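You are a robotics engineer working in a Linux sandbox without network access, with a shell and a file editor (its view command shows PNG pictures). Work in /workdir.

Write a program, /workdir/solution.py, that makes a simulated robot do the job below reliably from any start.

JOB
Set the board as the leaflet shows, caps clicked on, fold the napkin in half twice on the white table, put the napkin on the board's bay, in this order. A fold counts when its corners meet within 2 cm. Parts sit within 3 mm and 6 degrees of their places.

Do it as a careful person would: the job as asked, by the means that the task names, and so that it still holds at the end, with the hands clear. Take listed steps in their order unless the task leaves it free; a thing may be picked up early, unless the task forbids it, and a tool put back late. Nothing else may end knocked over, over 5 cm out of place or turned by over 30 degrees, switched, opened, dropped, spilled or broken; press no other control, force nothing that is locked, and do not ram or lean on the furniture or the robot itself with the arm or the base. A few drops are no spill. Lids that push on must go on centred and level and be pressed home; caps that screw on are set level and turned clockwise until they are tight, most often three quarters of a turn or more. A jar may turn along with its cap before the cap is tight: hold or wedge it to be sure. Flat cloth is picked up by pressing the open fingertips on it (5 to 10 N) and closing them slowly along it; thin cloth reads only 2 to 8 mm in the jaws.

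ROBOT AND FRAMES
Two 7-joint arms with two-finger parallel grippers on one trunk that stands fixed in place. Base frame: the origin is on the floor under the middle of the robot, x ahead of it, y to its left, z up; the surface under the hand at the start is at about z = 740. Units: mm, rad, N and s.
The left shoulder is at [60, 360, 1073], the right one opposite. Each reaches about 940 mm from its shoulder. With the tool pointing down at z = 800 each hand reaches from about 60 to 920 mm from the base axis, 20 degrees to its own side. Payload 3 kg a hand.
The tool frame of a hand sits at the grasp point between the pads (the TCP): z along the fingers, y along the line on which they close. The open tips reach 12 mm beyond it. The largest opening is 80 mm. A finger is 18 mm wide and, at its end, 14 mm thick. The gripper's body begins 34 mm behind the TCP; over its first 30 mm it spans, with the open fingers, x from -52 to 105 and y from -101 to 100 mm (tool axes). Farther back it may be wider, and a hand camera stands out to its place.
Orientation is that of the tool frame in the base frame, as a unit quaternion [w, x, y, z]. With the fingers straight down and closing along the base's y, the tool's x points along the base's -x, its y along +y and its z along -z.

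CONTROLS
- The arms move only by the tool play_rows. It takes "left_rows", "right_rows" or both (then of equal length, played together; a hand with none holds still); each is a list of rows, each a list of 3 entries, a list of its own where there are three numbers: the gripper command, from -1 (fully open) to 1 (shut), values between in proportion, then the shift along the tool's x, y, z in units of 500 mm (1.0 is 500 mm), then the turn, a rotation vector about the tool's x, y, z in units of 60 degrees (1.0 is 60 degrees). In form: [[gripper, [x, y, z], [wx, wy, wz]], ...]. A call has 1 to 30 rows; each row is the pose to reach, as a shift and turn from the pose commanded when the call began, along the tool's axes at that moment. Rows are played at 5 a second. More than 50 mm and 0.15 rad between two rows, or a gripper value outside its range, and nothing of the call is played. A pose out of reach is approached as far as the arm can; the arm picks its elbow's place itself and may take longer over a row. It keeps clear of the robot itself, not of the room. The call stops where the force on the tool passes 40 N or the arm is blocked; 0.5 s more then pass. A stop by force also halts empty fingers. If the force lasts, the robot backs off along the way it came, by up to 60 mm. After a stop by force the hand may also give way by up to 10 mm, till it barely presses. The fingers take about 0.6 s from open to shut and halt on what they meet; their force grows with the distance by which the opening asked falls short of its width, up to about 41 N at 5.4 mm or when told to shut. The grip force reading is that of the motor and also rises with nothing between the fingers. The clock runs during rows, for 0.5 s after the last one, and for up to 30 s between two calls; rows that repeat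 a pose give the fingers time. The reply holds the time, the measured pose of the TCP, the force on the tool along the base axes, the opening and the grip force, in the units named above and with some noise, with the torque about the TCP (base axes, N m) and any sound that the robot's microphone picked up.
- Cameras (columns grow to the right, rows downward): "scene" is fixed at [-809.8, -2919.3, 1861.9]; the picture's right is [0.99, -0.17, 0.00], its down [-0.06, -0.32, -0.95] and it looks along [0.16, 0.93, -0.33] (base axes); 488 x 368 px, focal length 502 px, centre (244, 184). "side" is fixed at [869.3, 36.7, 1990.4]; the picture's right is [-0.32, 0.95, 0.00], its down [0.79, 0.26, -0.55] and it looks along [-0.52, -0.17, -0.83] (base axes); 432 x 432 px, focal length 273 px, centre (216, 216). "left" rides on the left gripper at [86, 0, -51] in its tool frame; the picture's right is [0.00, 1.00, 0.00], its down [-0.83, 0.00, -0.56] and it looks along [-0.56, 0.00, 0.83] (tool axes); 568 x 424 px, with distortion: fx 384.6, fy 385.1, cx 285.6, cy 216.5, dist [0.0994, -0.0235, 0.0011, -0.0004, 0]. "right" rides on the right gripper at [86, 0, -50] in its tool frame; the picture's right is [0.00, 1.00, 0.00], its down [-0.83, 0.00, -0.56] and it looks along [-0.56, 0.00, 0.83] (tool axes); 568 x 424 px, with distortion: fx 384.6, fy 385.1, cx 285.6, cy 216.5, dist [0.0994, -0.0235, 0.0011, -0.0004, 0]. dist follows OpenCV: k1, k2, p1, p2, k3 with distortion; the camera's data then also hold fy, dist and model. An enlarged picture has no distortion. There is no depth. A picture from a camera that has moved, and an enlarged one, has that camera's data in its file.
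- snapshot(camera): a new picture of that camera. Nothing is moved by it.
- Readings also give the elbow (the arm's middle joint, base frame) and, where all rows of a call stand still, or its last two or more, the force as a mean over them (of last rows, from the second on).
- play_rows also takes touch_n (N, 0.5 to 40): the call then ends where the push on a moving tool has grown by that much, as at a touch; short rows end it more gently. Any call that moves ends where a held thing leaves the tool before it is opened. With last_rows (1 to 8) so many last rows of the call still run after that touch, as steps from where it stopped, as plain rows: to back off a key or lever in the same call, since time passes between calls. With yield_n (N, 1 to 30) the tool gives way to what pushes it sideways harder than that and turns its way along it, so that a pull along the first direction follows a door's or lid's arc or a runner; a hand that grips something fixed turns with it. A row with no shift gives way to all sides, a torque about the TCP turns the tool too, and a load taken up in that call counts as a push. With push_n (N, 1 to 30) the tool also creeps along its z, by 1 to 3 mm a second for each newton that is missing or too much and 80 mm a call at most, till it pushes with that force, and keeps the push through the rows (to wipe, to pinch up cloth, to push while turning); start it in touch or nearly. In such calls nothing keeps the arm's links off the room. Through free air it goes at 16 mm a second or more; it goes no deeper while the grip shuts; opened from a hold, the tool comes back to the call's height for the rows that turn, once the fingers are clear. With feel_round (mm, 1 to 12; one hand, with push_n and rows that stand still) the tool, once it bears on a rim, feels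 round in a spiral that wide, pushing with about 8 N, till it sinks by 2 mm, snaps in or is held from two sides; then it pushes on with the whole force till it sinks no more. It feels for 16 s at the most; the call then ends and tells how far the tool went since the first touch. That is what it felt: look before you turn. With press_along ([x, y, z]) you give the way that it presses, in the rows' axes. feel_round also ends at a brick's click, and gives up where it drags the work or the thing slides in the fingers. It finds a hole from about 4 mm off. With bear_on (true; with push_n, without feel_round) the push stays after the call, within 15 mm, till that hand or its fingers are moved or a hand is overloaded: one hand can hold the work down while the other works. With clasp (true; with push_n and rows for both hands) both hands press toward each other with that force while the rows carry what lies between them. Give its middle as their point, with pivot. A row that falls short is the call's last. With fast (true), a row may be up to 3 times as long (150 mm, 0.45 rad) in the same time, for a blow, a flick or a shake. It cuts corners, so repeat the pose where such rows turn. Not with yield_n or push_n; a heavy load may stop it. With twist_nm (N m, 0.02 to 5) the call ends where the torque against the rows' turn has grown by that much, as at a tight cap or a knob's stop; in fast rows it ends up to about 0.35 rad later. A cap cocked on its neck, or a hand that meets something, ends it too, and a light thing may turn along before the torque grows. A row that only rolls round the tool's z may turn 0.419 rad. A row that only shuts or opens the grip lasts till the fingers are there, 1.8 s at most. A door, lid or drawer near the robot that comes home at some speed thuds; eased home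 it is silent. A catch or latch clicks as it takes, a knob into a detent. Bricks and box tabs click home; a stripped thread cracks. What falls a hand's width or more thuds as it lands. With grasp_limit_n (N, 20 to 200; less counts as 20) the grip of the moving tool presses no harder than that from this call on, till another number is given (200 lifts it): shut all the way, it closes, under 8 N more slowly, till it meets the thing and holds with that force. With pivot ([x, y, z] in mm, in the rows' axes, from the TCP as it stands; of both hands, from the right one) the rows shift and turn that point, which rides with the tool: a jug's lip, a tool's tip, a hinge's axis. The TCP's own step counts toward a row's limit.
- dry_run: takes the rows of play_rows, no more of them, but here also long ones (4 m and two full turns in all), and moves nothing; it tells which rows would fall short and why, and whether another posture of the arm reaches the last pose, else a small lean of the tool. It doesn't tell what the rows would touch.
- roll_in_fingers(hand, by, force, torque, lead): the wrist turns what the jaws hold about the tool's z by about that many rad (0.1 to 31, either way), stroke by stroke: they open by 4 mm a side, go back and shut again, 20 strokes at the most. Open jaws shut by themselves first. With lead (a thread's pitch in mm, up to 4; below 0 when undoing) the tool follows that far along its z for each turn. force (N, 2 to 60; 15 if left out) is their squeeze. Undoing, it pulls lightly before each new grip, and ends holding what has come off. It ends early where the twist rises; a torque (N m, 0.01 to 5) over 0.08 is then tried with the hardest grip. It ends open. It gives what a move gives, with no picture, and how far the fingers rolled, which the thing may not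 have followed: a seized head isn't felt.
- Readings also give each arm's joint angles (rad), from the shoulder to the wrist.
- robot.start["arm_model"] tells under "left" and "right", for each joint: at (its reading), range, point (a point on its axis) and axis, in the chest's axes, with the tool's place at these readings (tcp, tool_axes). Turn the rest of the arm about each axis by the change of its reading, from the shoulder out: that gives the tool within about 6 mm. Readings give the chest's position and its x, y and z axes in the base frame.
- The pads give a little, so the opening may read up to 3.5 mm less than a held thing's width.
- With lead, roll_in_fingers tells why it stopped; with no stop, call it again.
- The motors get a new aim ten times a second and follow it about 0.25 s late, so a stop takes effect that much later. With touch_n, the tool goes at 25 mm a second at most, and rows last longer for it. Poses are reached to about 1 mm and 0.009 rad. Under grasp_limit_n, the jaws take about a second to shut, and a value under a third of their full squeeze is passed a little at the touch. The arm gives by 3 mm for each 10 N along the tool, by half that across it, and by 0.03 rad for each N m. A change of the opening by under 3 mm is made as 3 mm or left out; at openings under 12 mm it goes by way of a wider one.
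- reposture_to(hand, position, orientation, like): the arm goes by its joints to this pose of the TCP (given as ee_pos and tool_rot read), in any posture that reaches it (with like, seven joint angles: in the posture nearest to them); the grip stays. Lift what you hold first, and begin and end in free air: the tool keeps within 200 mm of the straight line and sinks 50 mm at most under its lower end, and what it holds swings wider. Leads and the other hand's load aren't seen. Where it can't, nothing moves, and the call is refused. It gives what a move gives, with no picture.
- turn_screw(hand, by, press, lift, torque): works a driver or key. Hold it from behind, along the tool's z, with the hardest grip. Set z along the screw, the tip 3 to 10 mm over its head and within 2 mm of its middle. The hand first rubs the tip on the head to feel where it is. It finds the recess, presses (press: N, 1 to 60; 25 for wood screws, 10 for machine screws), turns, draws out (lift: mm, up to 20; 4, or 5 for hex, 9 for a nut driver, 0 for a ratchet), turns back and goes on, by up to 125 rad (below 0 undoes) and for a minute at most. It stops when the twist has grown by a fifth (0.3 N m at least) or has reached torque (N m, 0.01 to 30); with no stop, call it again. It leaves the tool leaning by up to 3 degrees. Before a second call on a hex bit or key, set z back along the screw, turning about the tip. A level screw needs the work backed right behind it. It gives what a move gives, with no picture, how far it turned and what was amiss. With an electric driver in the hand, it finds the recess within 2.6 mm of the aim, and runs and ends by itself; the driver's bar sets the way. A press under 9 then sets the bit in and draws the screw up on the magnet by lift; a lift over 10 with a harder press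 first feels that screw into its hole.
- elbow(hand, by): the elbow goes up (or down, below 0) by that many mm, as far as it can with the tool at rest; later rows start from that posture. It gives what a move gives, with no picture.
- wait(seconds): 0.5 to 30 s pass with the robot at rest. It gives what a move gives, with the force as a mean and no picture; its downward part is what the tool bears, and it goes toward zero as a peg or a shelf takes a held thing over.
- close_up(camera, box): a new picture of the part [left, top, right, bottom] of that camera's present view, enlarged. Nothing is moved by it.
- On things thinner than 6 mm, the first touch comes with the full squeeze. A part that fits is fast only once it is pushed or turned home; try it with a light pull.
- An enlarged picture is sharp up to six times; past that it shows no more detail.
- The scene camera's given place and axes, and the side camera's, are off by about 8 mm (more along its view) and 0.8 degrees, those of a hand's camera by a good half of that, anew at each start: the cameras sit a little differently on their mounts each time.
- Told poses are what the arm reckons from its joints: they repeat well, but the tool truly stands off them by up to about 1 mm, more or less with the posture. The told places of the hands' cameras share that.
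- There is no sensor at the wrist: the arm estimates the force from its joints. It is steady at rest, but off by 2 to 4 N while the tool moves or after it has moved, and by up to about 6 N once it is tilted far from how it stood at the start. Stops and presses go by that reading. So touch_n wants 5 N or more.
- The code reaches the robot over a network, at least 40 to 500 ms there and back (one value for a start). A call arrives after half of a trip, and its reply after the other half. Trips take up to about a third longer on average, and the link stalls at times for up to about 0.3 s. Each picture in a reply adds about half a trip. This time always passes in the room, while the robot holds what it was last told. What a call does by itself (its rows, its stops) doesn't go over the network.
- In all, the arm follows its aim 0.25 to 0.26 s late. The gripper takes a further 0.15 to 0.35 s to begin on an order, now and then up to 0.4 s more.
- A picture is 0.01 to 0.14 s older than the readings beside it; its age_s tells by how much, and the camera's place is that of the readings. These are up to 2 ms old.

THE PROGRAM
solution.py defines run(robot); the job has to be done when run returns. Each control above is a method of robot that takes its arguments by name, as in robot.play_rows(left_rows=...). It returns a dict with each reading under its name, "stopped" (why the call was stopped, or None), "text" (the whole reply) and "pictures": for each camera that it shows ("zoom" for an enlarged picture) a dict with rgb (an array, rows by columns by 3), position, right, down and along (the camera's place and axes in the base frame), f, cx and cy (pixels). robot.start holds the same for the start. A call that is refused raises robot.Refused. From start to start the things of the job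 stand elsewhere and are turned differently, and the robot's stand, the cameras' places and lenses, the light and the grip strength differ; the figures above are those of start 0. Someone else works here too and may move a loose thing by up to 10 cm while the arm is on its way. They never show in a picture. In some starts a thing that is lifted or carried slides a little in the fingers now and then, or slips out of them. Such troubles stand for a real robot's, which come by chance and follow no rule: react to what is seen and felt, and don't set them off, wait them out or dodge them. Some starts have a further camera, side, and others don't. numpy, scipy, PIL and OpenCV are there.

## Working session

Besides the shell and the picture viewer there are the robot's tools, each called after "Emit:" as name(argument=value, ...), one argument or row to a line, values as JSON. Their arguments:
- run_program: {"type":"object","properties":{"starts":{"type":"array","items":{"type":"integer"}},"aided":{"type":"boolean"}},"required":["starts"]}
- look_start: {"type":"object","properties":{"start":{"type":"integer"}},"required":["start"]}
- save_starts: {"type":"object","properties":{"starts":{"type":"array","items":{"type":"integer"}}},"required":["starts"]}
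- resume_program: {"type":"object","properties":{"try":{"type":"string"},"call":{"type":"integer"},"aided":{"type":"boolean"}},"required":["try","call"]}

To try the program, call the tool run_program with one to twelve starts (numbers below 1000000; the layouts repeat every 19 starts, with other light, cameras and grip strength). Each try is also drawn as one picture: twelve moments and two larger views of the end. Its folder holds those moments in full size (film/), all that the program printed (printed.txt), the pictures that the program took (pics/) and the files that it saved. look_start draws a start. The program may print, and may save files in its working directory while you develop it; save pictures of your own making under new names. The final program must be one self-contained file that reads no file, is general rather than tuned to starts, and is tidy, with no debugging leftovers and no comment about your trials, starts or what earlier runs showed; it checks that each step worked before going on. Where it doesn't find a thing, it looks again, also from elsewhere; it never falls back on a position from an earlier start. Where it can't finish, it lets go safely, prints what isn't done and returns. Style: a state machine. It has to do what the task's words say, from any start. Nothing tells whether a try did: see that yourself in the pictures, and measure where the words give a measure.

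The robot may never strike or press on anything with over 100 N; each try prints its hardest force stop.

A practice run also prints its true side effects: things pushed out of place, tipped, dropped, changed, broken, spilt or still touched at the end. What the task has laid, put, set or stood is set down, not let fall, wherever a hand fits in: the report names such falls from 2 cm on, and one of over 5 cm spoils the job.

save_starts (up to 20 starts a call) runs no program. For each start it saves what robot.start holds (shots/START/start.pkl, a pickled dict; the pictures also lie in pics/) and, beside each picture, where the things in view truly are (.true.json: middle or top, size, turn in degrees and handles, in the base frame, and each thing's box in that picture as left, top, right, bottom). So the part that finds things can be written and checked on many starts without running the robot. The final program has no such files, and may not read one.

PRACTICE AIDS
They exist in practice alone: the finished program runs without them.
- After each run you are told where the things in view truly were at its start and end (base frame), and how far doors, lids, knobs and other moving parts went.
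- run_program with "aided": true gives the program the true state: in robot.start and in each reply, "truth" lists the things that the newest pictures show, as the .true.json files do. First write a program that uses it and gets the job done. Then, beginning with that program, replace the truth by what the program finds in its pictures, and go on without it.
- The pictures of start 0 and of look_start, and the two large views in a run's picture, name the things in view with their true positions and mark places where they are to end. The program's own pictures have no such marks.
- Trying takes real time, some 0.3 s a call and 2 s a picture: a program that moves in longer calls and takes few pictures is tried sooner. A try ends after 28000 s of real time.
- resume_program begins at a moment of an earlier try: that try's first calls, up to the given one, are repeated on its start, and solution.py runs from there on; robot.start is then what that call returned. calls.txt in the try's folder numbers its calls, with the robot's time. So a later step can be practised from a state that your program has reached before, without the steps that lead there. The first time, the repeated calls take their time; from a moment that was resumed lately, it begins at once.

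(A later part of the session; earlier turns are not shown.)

```bash
cd /workdir/src; cat 00_head.py 10_arms.py 20_view.py
```

```text
"""Set a martini board as its leaflet shows, fold a napkin twice and lay it in the board's bay.

Lengths are in mm and angles in degrees, in the robot's base frame unless said otherwise.
"""
from collections import Counter
from dataclasses import dataclass

import cv2
import numpy as np
from scipy.optimize import least_squares
from scipy.spatial.transform import Rotation

TABLE = 740.0
UP = np.array([0.0, 0.0, 1.0])


def vec(*values):
    return np.array(values, float)


def norm(v):
    return np.linalg.norm(v, axis=-1)


def unit(v):
    return v / np.maximum(norm(v), 1e-9)[..., None]


def turn(axis, degrees):
    return Rotation.from_euler(axis, degrees, degrees=True).as_matrix()


def heading(v):
    return float(np.degrees(np.arctan2(v[1], v[0])))


def level(degrees):
    """The level unit vector with that heading."""
    return turn("z", degrees)[:, 0]


def circle(axis, radius):
    """Points on a circle round an axis through the origin."""
    return radius * np.array([level(angle)[:2] for angle in range(0, 360, 20)]) @ np.linalg.svd(axis[None])[2][1:]


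def grid(*axes):
    return np.stack(np.meshgrid(*axes, indexing="ij"), -1).reshape(-1, len(axes))


def span(reach, step):
    return np.arange(-reach, reach + step / 2, step)


class Failed(Exception):
    """A step did not work."""


# ---------------------------------------------------------------- the arms
#
# A pose is (x, y, z, yaw, tilt, roll) of the grasp point. With all angles zero the fingers point
# down and close along y, the camera towards the robot; a positive tilt lowers the camera.

HANDS = ("right", "left")
SHOULDERS = {"right": vec(60, -360, 1073), "left": vec(60, 360, 1073)}
YAW_RANGE = {"right": (-105, 190), "left": (-190, 105)}     # from the arm's own heading
PARKED = {"right": vec(420, -580, 1040, 0, 0, 0), "left": vec(420, 580, 1040, 0, 0, 0)}
DOWN = np.diag([-1.0, 1.0, -1.0])
CAMERA = vec(86, 0, -50)
CAMERA_SLANT = 34.0
OPEN = 80.0
STRETCH = (215.0, 712.0)


class Dropped(Failed):
    """What the hand held has left it."""


def pose_of(point, yaw=0.0, tilt=0.0, roll=0.0):
    return vec(*point, yaw, tilt, roll)


def axes_of(pose):
    return Rotation.from_euler("ZYX", [pose[3], -pose[4], pose[5]], degrees=True).as_matrix() @ DOWN


def shifted(pose, shift):
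    return pose + vec(*shift, 0, 0, 0)


def at_height(pose, z):
    return vec(*pose[:2], z, *pose[3:])


def other(hand):
    return HANDS[1 - HANDS.index(hand)]


def arm_heading(hand, point):
    return heading(point[:2] - SHOULDERS[hand][:2])


def stretch(hand, pose):
    """The distance from the shoulder to the wrist."""
    fingers = axes_of(pose)[:, 2]
    flange = pose[:3] - 207 * fingers - SHOULDERS[hand]
    along = flange @ fingers
    return float(np.hypot(along, norm(flange - along * fingers) - 88))


def strain(hand, pose, margin):
    """By how much the arm is stretched or folded too far, with a margin."""
    length = stretch(hand, pose)
    return max(0.0, length + margin - STRETCH[1], STRETCH[0] + margin - length)


def nearer_hand(point):
    return "left" if point[1] > 0 else "right"


def free_yaws(hand, point):
    return arm_heading(hand, point) + np.arange(*YAW_RANGE[hand], 5)


def in_steps(starts, paths, step, swing=7.5):
    """Cut paths of equally many poses into equally many rows; also tells each row's goal."""
    fine, goals, last = {hand: [] for hand in paths}, [], dict(starts)
    for i in range(len(next(iter(paths.values())))):
        changes = {hand: path[i] - last[hand] for hand, path in paths.items()}
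        count = int(np.ceil(max(max(norm(c[:3]) / step, norm(c[3:]) / swing, 0.1) for c in changes.values())))
        for hand, change in changes.items():
            fine[hand] += [last[hand] + change * (k + 1) / count for k in range(count)]
            last[hand] = paths[hand][i]
        goals += [i] * count
    return fine, goals


class Arms:
    """The robot's controls in terms of poses."""

    def __init__(self, robot):
        self.robot = robot
        self.reading = robot.start
        self.yaws = {hand: 0.0 for hand in HANDS}
        self.openings = {hand: OPEN for hand in HANDS}
        self.clicks = 0

    def pose(self, hand):
        w, x, y, z = self.reading[f"{hand}_tool_rot"]
        axes = Rotation.from_quat([x, y, z, w]).as_matrix()
        yaw, pitch, roll = Rotation.from_matrix(axes @ DOWN).as_euler("ZYX", degrees=True)
        self.yaws[hand] += (yaw - self.yaws[hand] + 180) % 360 - 180
        return pose_of(self.reading[f"{hand}_ee_pos"], self.yaws[hand], -pitch, roll)

    def width(self, hand):
        return self.reading[f"{hand}_grip_width"]

    def rows(self, hand, poses, openings=None):
        now = self.pose(hand)
        axes = axes_of(now)
        openings = [self.openings[hand]] * len(poses) if openings is None else openings
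        return [[float(1 - 2 * opening / OPEN), (axes.T @ (pose[:3] - now[:3]) / 500).tolist(),
                 (Rotation.from_matrix(axes.T @ axes_of(pose)).as_rotvec() / np.radians(60)).tolist()]
                for pose, opening in zip(poses, openings)]

    def play(self, rows, **options):
        """Play rows for some hands; returns why they stopped, or an empty text."""
        self.reading = self.robot.play_rows(**{f"{hand}_rows": r for hand, r in rows.items()}, **options)
        self.clicks += any(sound in str(self.reading.get("heard")) for sound in ("snap", "click"))
        return self.reading["stopped"] or ""

    def follow(self, paths, step=45.0, cloth=False, **options):
        """Move the hands through their lists of poses together; returns whether a touch ended it."""
        for _ in range(40):
            fine, goals = in_steps({hand: self.pose(hand) for hand in paths}, paths, step)
            count = min(len(goals), 24)
            stop = self.play({hand: self.rows(hand, poses[:count]) for hand, poses in fine.items()}, **options)
            if "left the tool" in stop:
                if not cloth:
                    raise Dropped("it slipped out of the fingers")
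                hand = next(iter(paths))
                count = int(np.argmin(norm(np.array(fine[hand][:count])[:, :3] - self.pose(hand)[:3]))) + 1
            elif "passed its limit" in stop or "blocked" in stop:
                raise Failed(f"the arm met something ({stop})")
            elif stop:
                return True
            elif "out of reach" in self.reading["text"]:
                for hand, poses in fine.items():
                    miss = self.pose(hand) - poses[count - 1]
                    if norm(miss[:3]) > 8 or norm(miss[3:]) > 5:
                        raise Failed(f"the {hand} hand cannot reach its goal")
            if count == len(goals):
                return False
            paths = {hand: path[goals[count]:] for hand, path in paths.items()}
        raise Failed("the move does not come to its end")

    def move(self, hand, *poses, **options):
        return self.follow({hand: poses}, **options)

    def grip(self, hands, *openings, **options):
        """Open or shut the fingers through the given openings, with the hands at rest."""
        hands = [hands] if isinstance(hands, str) else hands
        rows = [[float(1 - 2 * opening / OPEN), [0, 0, 0], [0, 0, 0]] for opening in openings]
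        self.openings.update({hand: openings[-1] for hand in hands})
        return self.play({hand: rows for hand in hands}, **options)

    def grip_pushing(self, hands, force, *openings):
        """The same while pushing down; it is taken up again where a jolt has stopped it."""
        for _ in range(4):
            if "passed its limit" not in self.grip(hands, *openings, push_n=force, grasp_limit_n=200):
                return

    def settle(self, hand):
        self.grip(hand, *[self.openings[hand]] * 2)

    def shift(self, hand, shift, **options):
        return self.move(hand, shifted(self.pose(hand), shift), **options)

    def can_follow(self, hand, poses):
        coarse = in_steps({hand: self.pose(hand)}, {hand: poses}, 400, 80)[0][hand]
        try:
            return "short" not in self.robot.dry_run(**{f"{hand}_rows": self.rows(hand, coarse)})["text"]
        except self.robot.Refused:
            return False

    def picture(self, hand, box=None):
        if box is None:
            return self.robot.snapshot(camera=hand)["pictures"][hand]
        return self.robot.close_up(camera=hand, box=box)["pictures"]["zoom"]


# ---------------------------------------------------------------- pictures

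class View:
    """A hand camera's picture, with the camera's mounting error taken out.

    mount: shift along the camera's axes (mm), turn about them (mrad), focal error (per mille).
    """

    def __init__(self, picture, mount):
        self.picture = picture
        self.rgb = picture["rgb"].astype(np.float32)
        self.height, self.width = self.rgb.shape[:2]
        u, _, vt = np.linalg.svd(np.stack([picture[k] for k in ("right", "down", "along")], 1))
        self.told_axes = u @ vt
        self.remount(mount)
        self.slopes = {}

    def remount(self, mount):
        p = self.picture
        self.eye = p["position"] + self.told_axes @ mount[:3]
        self.axes = self.told_axes @ Rotation.from_rotvec(mount[3:6] / 1000).as_matrix()
        self.focal = vec(p["f"], p.get("fy", p["f"])) * (1 + mount[6] / 1000)

    def project(self, points):
        local = (points - self.eye) @ self.axes
        depth = np.maximum(local[..., 2], 1.0)
        x, y = local[..., 0] / depth, local[..., 1] / depth
        if "dist" in self.picture:
            k1, k2, p1, p2, k3 = self.picture["dist"]
            rr = np.minimum(x * x + y * y, 2.0)
            k = 1 + rr * (k1 + rr * (k2 + rr * k3))
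            x, y = (x * k + 2 * p1 * x * y + p2 * (rr + 2 * x * x),
                    y * k + p1 * (rr + 2 * y * y) + 2 * p2 * x * y)
        return np.stack([x, y], -1) * self.focal + vec(self.picture["cx"], self.picture["cy"])

    def shows(self, pixels):
        """Which pixels lie inside the picture and clear of the open fingers."""
        u, v = pixels[..., 0], pixels[..., 1]
        inside = (u > 3) & (u < self.width - 4) & (v > 3) & (v < self.height - 4)
        x = (u - self.picture["cx"]) / self.focal[0]
        y = (v - self.picture["cy"]) / self.focal[1]
        return inside & ~((y > 0.27) & (abs(x) > 0.27))

    def scale(self, point):
        """Pixels per mm at a point."""
        return self.focal[0] / max((point - self.eye) @ self.axes[:, 2], 1.0)

    def box(self, points, margin):
        """The part of the picture that holds the points, with a margin in mm."""
        pixels = self.project(points)
        pad = margin * self.scale(points.mean(0))
        low, high = pixels.min(0) - pad, pixels.max(0) + pad
        size = vec(self.width, self.height)
        half = size * np.clip(((high - low) / size).max(), 1 / 6, 1) / 2
        middle = np.clip((low + high) / 2, half, size - half)
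        return [int(round(v)) for v in (*(middle - half), *(middle + half))]

    def normals(self, points, tangents):
        """Where points of a curve fall in the picture, and the curve's normals there."""
        pixels = self.project(points)
        along = unit(self.project(points + 0.2 * tangents) - pixels)
        return pixels, np.stack([along[..., 1], -along[..., 0]], -1)

    def edge_strength(self, points, tangents, blur):
        """How clear an edge runs along each point of a curve (0 to 1), and which points are in view."""
        blur = round(1.25 ** round(np.log(max(blur, 0.8)) / np.log(1.25)), 1)
        if blur not in self.slopes:
            soft = cv2.GaussianBlur(np.log(self.rgb + 30), (0, 0), blur)
            self.slopes[blur] = [cv2.Sobel(soft, cv2.CV_32F, *d, scale=blur / 8) for d in ((1, 0), (0, 1))]
        pixels, normals = self.normals(points, tangents)
        du, dv = (sample(s, pixels) for s in self.slopes[blur])
        across = norm(du * normals[..., :1] + dv * normals[..., 1:])
        along = norm(du * normals[..., 1:] - dv * normals[..., :1])
        clear = np.maximum(across - along, 0)
        seen = self.shows(pixels)
        return seen * clear / (clear + 0.1), seen

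    def flat(self, image, xs, ys, z):
        """An image of this view laid on the level plane z (rows along x), and where it is valid."""
        pixels = self.project(grid(xs, ys, [z]).reshape(len(xs), len(ys), 3))
        return sample(image, pixels), self.shows(pixels)


def sample(image, pixels):
    """The image's values at pixels given in an array of any shape."""
    flat = pixels.reshape(-1, 2).astype(np.float32)
    rows = np.resize(flat, (len(flat) // 1024 + 1, 1024, 2))
    values = cv2.remap(image, rows, None, cv2.INTER_LINEAR, borderMode=cv2.BORDER_REPLICATE)
    return values.reshape(-1, *image.shape[2:])[:len(flat)].reshape(pixels.shape[:-1] + image.shape[2:])
```

```bash
cd /workdir/src; cat 75_setting.py
```

```text
# ---------------------------------------------------------------- setting the board

RETRY_OFFSETS = [(0, 0), (0, 0), (-1.3, 0), (1.3, 0), (0, 1.3), (0, -1.3)]     # ahead of the hand, and to its left


@dataclass
class Plan:
    """How one hand takes a part and where it sets it down."""
    hand: str
    pick: np.ndarray
    put: np.ndarray
    goal: Place
    final: bool
    cost: float


def tilt_for(held, axis, yaw):
    """The tilt of the hand at which what it holds has that axis."""
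    return (np.degrees(np.arctan2(-held.axis[0], -held.axis[2]) - np.arctan2(axis @ level(yaw), axis[2])) + 180) % 360 - 180


def tips_depth(tilt):
    """How far the fingertips reach below the grasp point."""
    return 12 * np.cos(np.radians(tilt)) + 9 * abs(np.sin(np.radians(tilt)))


def in_tool_axes(place, pose):
    return Place((place.foot - pose[:3]) @ axes_of(pose), place.axis @ axes_of(pose))


def in_base_axes(held, pose):
    return Place(pose[:3] + axes_of(pose) @ held.foot, axes_of(pose) @ held.axis)


def pose_for(held, goal, yaw):
    """The pose of the hand that brings what it holds to the goal."""
    pose = pose_of(goal.foot, yaw, tilt_for(held, goal.axis, yaw))
    return shifted(pose, -axes_of(pose) @ held.foot)


class Setting(Workplace):
    """The states that put the parts in their places."""

    def __init__(self, robot):
        super().__init__(robot)
        self.part = None
        self.plan = None
        self.origin = None      # where the part was taken from
        self.held = None        # the place of the part in the tool's axes
        self.doubtful = {"stopper", "cap"}      # parts of which it is not sure which way up they are
        self.guesses = []       # where the search has already thought to see the missing part
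        self.trust = 0.0        # the evidence for the way in which the cap is taken to point

    def search(self):
        """Look closely for a missing part, standing or lying: first where it was last, then all over."""
        part = self.part
        spots = [on_board(self.board, x, y) for x in (150, -80) for y in (-170, 40, 250, 460)]
        if part.name in self.lost:
            last = self.lost[part.name]
            spots = [last] + sorted(spots, key=lambda spot: norm(spot[:2] - last[:2]))
        for near in spots:
            hand = nearer_hand(near)
            views = [self.look(hand, near, 330, arm_heading(hand, near) + angle) for angle in (-35, 35)]
            for score, place in scan(views, self.whites[hand], part, self.board, near, 140):
                others = [p.point(PARTS[name].height / 2) for name, p in self.places.items() if name != part.host]
                free = all(norm(place.point(part.height / 2) - middle) > 20 for middle in others + self.guesses)
                if score > 0.27 and free and not any(self.taken(view, part, place) for view in views):
                    self.guesses.append(place.point(part.height / 2))
                    self.note = (score, place.point(part.height / 2), place.axis)
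                    self.places[part.name] = place
                    self.lost.pop(part.name, None)
                    self.doubtful.add(part.name)
                    return self.choose
        self.guesses = []
        raise Failed(f"the {part.name} is nowhere to be seen")

    def examine(self):
        """Look at a part closely from two sides, to tell whether it stands, lies or is upside down."""
        part = self.part
        middle = self.places[part.name].point(part.height / 2)
        options = []
        for hand in HANDS:
            poses = [pose_of(middle + (90 + part.height) * UP - 45 * level(yaw), yaw, tilt)
                     for yaw in free_yaws(hand, middle)[::2] for tilt in (0, 15)]
            poses = self.ranked(hand, poses, OPEN, self.obstacles(), apart=65)
            options.append((sum(cost - 100 for cost, _ in poses), hand, [pose for _, pose in poses]))
        _, hand, poses = min(options, key=lambda option: option[0])
        self.doubtful.discard(part.name)
        self.trust = 0.0
        if poses:
            views = [self.look_from(hand, pose) for pose in poses]
            found = scan(views, self.whites[hand], part, self.board, middle, 12 + part.height / 2)
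            self.note = tuple(x for score, place in found[:3] for x in (score, place.point(part.height / 2), place.axis))
            if not found or found[0][0] < 0.27:
                self.lose(part, middle)
                raise Failed(f"the {part.name} is not where it was seen")
            self.places[part.name] = found[0][1]
        return self.choose

    def seat_of(self, part):
        """Where the part belongs."""
        if not part.host:
            return Place(on_board(self.board, *RECESSES[part.name][:2], part.seat_z), UP)
        foot = self.places[part.host].foot
        if part.name == "carafe":
            foot = (foot + self.seat_of(PARTS[part.host]).foot) / 2
        return Place(vec(*foot[:2], part.seat_z), UP)

    def pick_pose(self, yaw, tilt):
        """The pose in which the fingers hold the part where it is; they close across a leaning one."""
        part, place = self.part, self.places[self.part.name]
        if abs(place.axis[2]) < 0.99:
            yaw += (heading(place.axis) - yaw + 90) % 180 - 90
        point = place.point(part.grip_height if place.axis[2] > -0.9 else part.height / 3)
        return pose_of(vec(*point[:2], max(point[2], ground(self.board, point) + tips_depth(tilt) + 2.5)), yaw, tilt)

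    def ranked(self, hand, poses, opening, obstacles, apart=50):
        """Of poses to come straight down to, the best few that differ, with their costs."""
        if not poses:
            return []
        gaps = clearance(carried(hand_points(opening), poses), obstacles)
        costs = np.maximum(0, 16 - gaps) ** 2 / 6
        for i, pose in enumerate(poses):
            costs[i] += abs(pose[3] - arm_heading(hand, pose)) / 15
            costs[i] += max(strain(hand, shifted(pose, z * UP), 30) for z in (0, 100)) / 3
        best = []
        for i in np.argsort(costs):
            if gaps[i] > 2.5 and strain(hand, poses[i], 0) == 0 and all(abs(poses[i][3] - p[3]) > apart for _, p in best):
                best.append((costs[i], poses[i]))
        return best[:2]

    def goals(self):
        """Where the part may be put, as (point, lean of its axis, cost, whether that is its place).

        A part that has to be turned over need not be brought quite upright: its weight does the rest.
        """
        part, place = self.part, self.places[self.part.name]
        bay = on_board(self.board, *BAY_MIDDLE, BAY_FLOOR)
        here = place.point(part.height / 2)
        here = vec(*here[:2], ground(self.board, here))
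        goals = [(self.seat_of(part).foot, 0, 0, True)]
        if place.upright:
            return goals + [(bay, 0, 22, False)] * bool(norm(here - bay) > 40)
        for point, cost in ((here, 20), (bay, 25)):
            goals += [(point, lean, cost + abs(lean), False) for lean in part.steady * span(1, 0.25)]
        lying = [(bay, 90)] + [(here, 80)] * (max(part.slants) > 10)
        return goals + [(point, sign * lean, cost + lean - 90, False)
                        for point, cost in lying for sign in (-1, 1) for lean in (90, 100, 105, 110)]

    def put_pose(self, held, point, lean, yaw):
        """The pose that holds the part on a point with that lean; a lying part may have to drop a little."""
        rest = self.part.resting(turn("z", yaw) @ turn("y", lean) @ UP)
        pose = pose_for(held, Place(point + rest.foot, rest.axis), yaw)
        return at_height(pose, max(pose[2], point[2] + tips_depth(pose[4]) + 4)) if abs(lean) >= 90 else pose

    def plans(self, hand):
        part, place = self.part, self.places[self.part.name]
        width = 2 * part.radius_at(part.grip_height)
        obstacles = self.obstacles(without=part.name)
        for tilt in (0, 7, 14, 21, -10, -20, -30) if place.upright else range(-60, 31, 5):
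            yaws = free_yaws(hand, place.foot)
            picks = [self.pick_pose(yaw, tilt) for yaw in (yaws if abs(place.axis[2]) >= 0.99 else yaws[::9])]
            picks = [pick for pick in picks if yaws[0] <= pick[3] <= yaws[-1]]
            for pick_cost, pick in self.ranked(hand, picks, min(OPEN, width + 16), obstacles):
                held = in_tool_axes(place, pick)
                for point, lean, extra, final in self.goals():
                    slant = self.put_pose(held, point, lean, 0)[4]
                    if not (-40 < slant < 28 if final else -62 < slant < 36):
                        continue
                    yaws = free_yaws(hand, point)[::1 if place.upright else 3]
                    puts = [self.put_pose(held, point, lean, yaw) for yaw in yaws]
                    for cost, put in self.ranked(hand, puts, width + 10, obstacles):
                        cost += pick_cost + extra + (0.3 if final or place.upright else 0.05) * abs(slant)
                        yield Plan(hand, pick, put, in_base_axes(held, put), final, cost)

    def choose(self):
        """Take the next part of the leaflet and plan which hand moves it, and how."""
        waiting = [part for part in PARTS.values() if part.name not in self.home]
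        if not waiting:
            return self.check_board
        missing = [part for part in waiting if part.name not in self.places]
        self.part = (missing or waiting)[0]
        if missing:
            return self.search
        if self.part.name in self.doubtful:
            return self.examine
        self.tries[self.part.name] += 1
        if self.tries[self.part.name] > 12:
            return self.finish
        plans = sorted((plan for hand in HANDS for plan in self.plans(hand)), key=lambda plan: plan.cost)
        for plan in plans[:25]:
            self.park(other(plan.hand))
            over_pick, over_put = shifted(plan.pick, 80 * UP), shifted(plan.put, (self.part.depth + 30) * UP)
            if self.arms.can_follow(plan.hand, [over_pick, plan.pick, over_pick, over_put, plan.put]):
                self.plan = plan
                return self.approach
        return self.fetch

    def fetch(self):
        """Take an awkwardly placed part any way round, and put it down in the bay, where there is room."""
        part, arms = self.part, self.arms
        place = self.places[part.name]
        middle = place.point(part.height / 2)
        floor = float(ground(self.board, middle))
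        point = vec(*middle[:2], max(middle[2], floor + 15.5))
        bay = on_board(self.board, *BAY_MIDDLE, BAY_FLOOR + point[2] - floor)
        obstacles, options = self.obstacles(without=part.name), []
        for hand in HANDS:
            for yaw in free_yaws(hand, point)[::2]:
                along = abs(place.axis @ level(yaw + 90))
                opening = part.height * along + 2 * part.radius * np.sqrt(1 - along ** 2) + 9
                picks = [pose_of(point, yaw, tilt) for tilt in (0, 12, 24, -12, -24) if opening < OPEN]
                for cost, pick in self.ranked(hand, picks, opening, obstacles):
                    puts = [pose_of(bay, angle, pick[4]) for angle in free_yaws(hand, bay)[::6]]
                    options += [(cost + more + opening / 2, hand, pick, put, opening)
                                for more, put in self.ranked(hand, puts, OPEN, obstacles)[:1]]
        if not options:
            raise Failed(f"no hand gets at the {part.name}")
        _, hand, pick, put, opening = min(options, key=lambda option: option[0])
        self.travel(hand, shifted(pick, (part.height + 20) * UP))
        arms.grip(hand, opening, opening)
        self.lose(part, middle)
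        if arms.move(hand, pick, step=5, touch_n=8):
            raise Failed(f"the {part.name} is not between the fingers")
        arms.grip(hand, 0, 0, grasp_limit_n=28)
        if arms.width(hand) < 4:
            raise Failed(f"the fingers missed the {part.name}")
        self.plan, self.origin = Plan(hand, pick, put, Place(bay, UP), False, 0), None
        self.held = in_tool_axes(place, pick)
        arms.move(hand, *route(hand, pick, shifted(put, 20 * UP), self.bulk(), obstacles, 0.8), step=15)
        arms.move(hand, shifted(put, -2 * UP), step=3, touch_n=6)
        self.let_go(hand, 60)
        self.lose(part, bay)
        return self.choose

    def refresh(self, part, view, reach):
        """Measure a part's place again; returns whether it is still about there."""
        place = self.places[part.name]
        if abs(place.axis[2]) > 0.99:
            foot, score = fit_place(view, part, place.foot, place.axis, reach)
            axis = place.axis
        else:
            foot, axis, score = fit_pose([view], part, place.foot, place.axis, np.diag([reach, reach, 1]) / 3,
                                         [6 * UP], place.point(part.height / 2))
        self.note = (foot - place.foot, score)
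        if score > part.least_match:
            self.places[part.name] = Place(foot, axis)
        return score > part.least_match

    def approach(self):
        """Hover over the part and see whether it is still there."""
        part, hand = self.part, self.plan.hand
        place = self.places[part.name]
        top = max(place.foot[2], place.point(part.height)[2])
        hover = at_height(self.plan.pick, max(top + 70, self.plan.pick[2] + 85))
        view = self.look_from(hand, pose_of(hover[:3], hover[3], max(hover[4], 0)))
        if not self.refresh(part, view, 9.0):
            self.lose(part, place.foot)
            raise Failed(f"the {part.name} is not where it was seen")
        place = self.places[part.name]
        if part.name == "cap":
            self.trust += right_way_round(view, part, place)
            if self.trust < 0:
                self.trust = -self.trust
                self.places[part.name] = Place(place.point(part.height), -place.axis)
                return self.choose
        self.travel(hand, hover)
        return self.grasp

    def grasp(self):
        part, hand, arms = self.part, self.plan.hand, self.arms
        width = 2 * part.radius_at(part.grip_height)
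        pick = self.pick_pose(*self.plan.pick[3:5])
        arms.openings[hand] = min(OPEN, width + 16)
        arms.move(hand, shifted(pick, 42 * UP), shifted(pick, 42 * UP), step=25)
        place = self.places[part.name]
        there = self.refresh(part, self.view(hand), 3.0)
        pick = self.pick_pose(*pick[3:5])
        if not there or arms.move(hand, pick, step=5, touch_n=8):
            self.lose(part, place.foot)
            raise Failed(f"the {part.name} is not under the fingers")
        arms.grip(hand, 0, 0, grasp_limit_n=28)
        self.origin = self.places.pop(part.name)
        held = in_tool_axes(self.origin, arms.pose(hand))
        self.held = Place(held.foot * vec(1, 0, 1), unit(held.axis * vec(1, 0, 1)))
        if abs(arms.width(hand) + 1.5 - width) > 5:
            raise Dropped(f"the fingers missed the {part.name}")
        self.tries["seat"], self.guesses = 0, []
        return self.carry

    def depth(self):
        return self.part.depth if self.plan.final else 0.0

    def over_goal(self, height):
        goal = self.seat_of(self.part) if self.plan.final else self.plan.goal
        return shifted(pose_for(self.held, goal, self.plan.put[3]), height * UP)

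    def move_held(self, *poses, **options):
        hand = self.plan.hand
        touched = self.arms.move(hand, *poses, **options)
        if self.arms.width(hand) < 2 * self.part.radius_at(self.part.grip_height) - 8:
            raise Dropped("it slipped out of the fingers")
        return touched

    def bulk(self):
        """Points on the hand and on the part that it holds, in the tool's axes."""
        ends = [self.held.point(height) + circle(self.held.axis, self.part.radius) for height in (0, self.part.height)]
        return np.concatenate([hand_points(self.arms.width(self.plan.hand)), *ends])

    def carry(self):
        """Carry the part low and gently, so that little can happen to it."""
        hand = self.plan.hand
        way = route(hand, self.arms.pose(hand), self.over_goal(self.depth() + 22), self.bulk(), self.obstacles(), 0.8)
        self.move_held(way[0], step=8)
        self.move_held(*way[1:], way[-1], step=20)
        return self.align

    def align(self):
        """Over the seat: measure it, and how the part lies in the fingers, in one picture."""
        part, hand = self.part, self.plan.hand
        self.arms.settle(hand)
        view, now = self.view(hand), self.arms.pose(hand)
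        board, _, share = fit_board([view], self.board, reaches=(4, 2, 1))
        if share < 0.4 and self.plan.final and not part.host:
            board, _, share = fit_board([view], self.board)
            if share < 0.3:
                self.surveyed = False
                raise Failed("the board is not where it was")
        self.note = (board - self.board, share)
        if share > 0.4 and self.plan.final:
            self.board = board
        if part.host and self.plan.final:
            note = self.note
            self.refresh(PARTS[part.host], view, 3.0)
            self.note = note + self.note
        place = in_base_axes(self.held, now)
        side = axes_of(now)[:, 1]
        ahead = np.cross(side, UP)
        firm = fit_pose([view], part, place.foot, place.axis, [0.25 * ahead, 0.8 * side, 0.3 * UP],
                        [0.15 * side, 0.6 * ahead], now[:3])
        slid = fit_pose([view], part, place.foot, place.axis, [2 * ahead, 0.8 * side, 5 * UP],
                        [4 * side, 0.6 * ahead], now[:3])
        foot, axis, _ = slid if slid[2] > firm[2] + (0.0 if self.tries["seat"] else 0.1) else firm
        self.note += ('firm', (firm[0] - place.foot) @ np.c_[ahead, side, UP], firm[2], 'slid', (slid[0] - place.foot) @ np.c_[ahead, side, UP], np.degrees((slid[1] - place.axis) @ ahead), slid[2])
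        self.held = in_tool_axes(Place(foot, axis), now)
        return self.set_down

    def aim(self, height, offset):
        """Come down in short steps to a height over the goal, evening out the arm's errors; tells of a touch."""
        hand = self.plan.hand
        for above, gain in ((12, 1.0), (6, 0.6), (0, 0.5), (0, 0.5), (0, 0.5)):
            now, goal = self.arms.pose(hand), shifted(self.over_goal(height + above), offset)
            miss = in_base_axes(self.held, goal).foot - in_base_axes(self.held, now).foot
            if norm(miss[:2]) < 0.4 and abs(miss[2]) < 1.5:
                break
            target = goal if gain == 1 else shifted(now, miss * vec(gain, gain, 1))
            if self.move_held(target, target, step=10, touch_n=7):
                return True
        return False

    def set_down(self):
        """Lower the part till it touches; if it has not sunk into its seat, lift it and aim again."""
        part, hand, arms = self.part, self.plan.hand, self.arms
        tries, depth = self.tries["seat"], self.depth()
        offset = turn("z", self.plan.put[3]) @ vec(*RETRY_OFFSETS[tries], 0)
        clicks = arms.clicks
        touched = self.aim(depth + 3, offset)
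        if depth > 25 and not touched:
            touched = self.aim(4, offset)
        if not touched:
            now = arms.pose(hand)
            self.move_held(at_height(now, self.over_goal(-3)[2]), step=2, touch_n=5.5)
        short = arms.pose(hand)[2] - self.over_goal(0)[2]
        self.note = (arms.pose(hand) - self.over_goal(0))[:3]
        self.tries["clicked"] = arms.clicks - clicks
        if short < 4 or not self.plan.final:
            return self.release
        self.tries["seat"] += 1
        self.move_held(at_height(arms.pose(hand), self.over_goal(depth + 22)[2]), step=6)
        if self.tries["seat"] < len(RETRY_OFFSETS):
            return self.align
        raise Failed(f"the {part.name} does not go into its place")

    def let_go(self, hand, rise):
        self.arms.grip(hand, *[min(OPEN, self.arms.width(hand) + 12)] * 2)
        self.held = None
        self.arms.shift(hand, rise * UP, step=10)

    def release(self):
        part, hand = self.part, self.plan.hand
        place = self.places[part.name] = self.seat_of(part) if self.plan.final else self.plan.goal
        self.let_go(hand, 42)
        if place.axis[2] > 0.999:
            return self.inspect
        self.doubtful.add(part.name)
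        return self.choose

    def inspect(self):
        """See that the part has stayed where it was put."""
        part, hand = self.part, self.plan.hand
        meant = self.places[part.name]
        self.arms.openings[hand] = OPEN
        self.arms.shift(hand, 35 * UP)
        self.arms.settle(hand)
        if not self.refresh(part, self.view(hand), 6.0):
            self.lose(part, meant.foot)
            raise Failed(f"the {part.name} did not stay where it was put")
        miss = norm(self.places[part.name].foot - meant.foot)
        if not self.plan.final or miss > (1.5 if part.name == "carafe" and self.tries[part.name] < 3 else 2.8):
            return self.choose
        if part.click_force and not self.tries["clicked"]:
            return self.press
        self.home.append(part.name)
        return self.choose

    def press(self):
        """Press the stopper or the cap with the shut fingers till it clicks."""
        part, arms = self.part, self.arms
        tips = self.places[part.name].point(part.height + 12.5)
        options = [(cost + 5 * (hand != self.plan.hand), hand, pose) for hand in HANDS for cost, pose in self.ranked(
            hand, [pose_of(tips, yaw) for yaw in free_yaws(hand, tips)], 0, self.obstacles(without=part.name))]
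        if not options:
            raise Failed(f"no hand can press the {part.name}")
        _, hand, pose = min(options, key=lambda option: option[0])
        self.plan.hand, clicks = hand, arms.clicks
        self.travel(hand, shifted(pose, 45 * UP))
        arms.grip(hand, 0, 0)
        arms.move(hand, shifted(pose, 8 * UP), step=10)
        arms.move(hand, shifted(pose, -2 * UP), step=2, touch_n=5.5)
        for force in (part.click_force, part.click_force + 4, 34):
            arms.grip(hand, *[0] * 10, push_n=force)
            if arms.clicks > clicks:
                break
        arms.shift(hand, (0.55 * force + 30) * UP, step=8)
        if arms.clicks == clicks:
            raise Failed(f"the {part.name} did not click")
        self.tries["clicked"] = 1
        return self.inspect

    def check_board(self):
        """See from above that all parts still stand in their places."""
        middle = on_board(self.board, 95, 0)
        views = [self.look("right", middle, 340, arm_heading("right", middle) + angle) for angle in (-20, 20)]
        hosts = [part.host for part in PARTS.values() if part.click_force]
        self.note = ()
        for part in PARTS.values():
            seat = self.places[part.name].foot
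            fits = [fit_place(view, part, seat, reach=5.0) for view in views]
            self.note += (part.name, [[norm(foot - seat), score] for foot, score in fits])
            if part.name not in hosts and not any(norm(foot - seat) < 3.5 and score > 0.2 for foot, score in fits):
                self.home.remove(part.name)
                self.lose(part, seat)
                raise Failed(f"the {part.name} has left its place")
        return self.finish if "napkin" in self.home else self.look_at_napkin

    def put_back(self):
        """Get rid of a part that the fingers still hold: where it came from, or else straight down."""
        plan, arms = self.plan, self.arms
        if self.origin and plan.goal is not self.origin:
            self.plan = Plan(plan.hand, plan.pick, plan.pick, self.origin, False, 0)
            return self.carry
        self.origin = None
        arms.move(plan.hand, at_height(arms.pose(plan.hand), TABLE + 14), step=5, touch_n=6)
        self.lose(self.part, in_base_axes(self.held, arms.pose(plan.hand)).foot)
        self.let_go(plan.hand, 60)
        return self.choose
```

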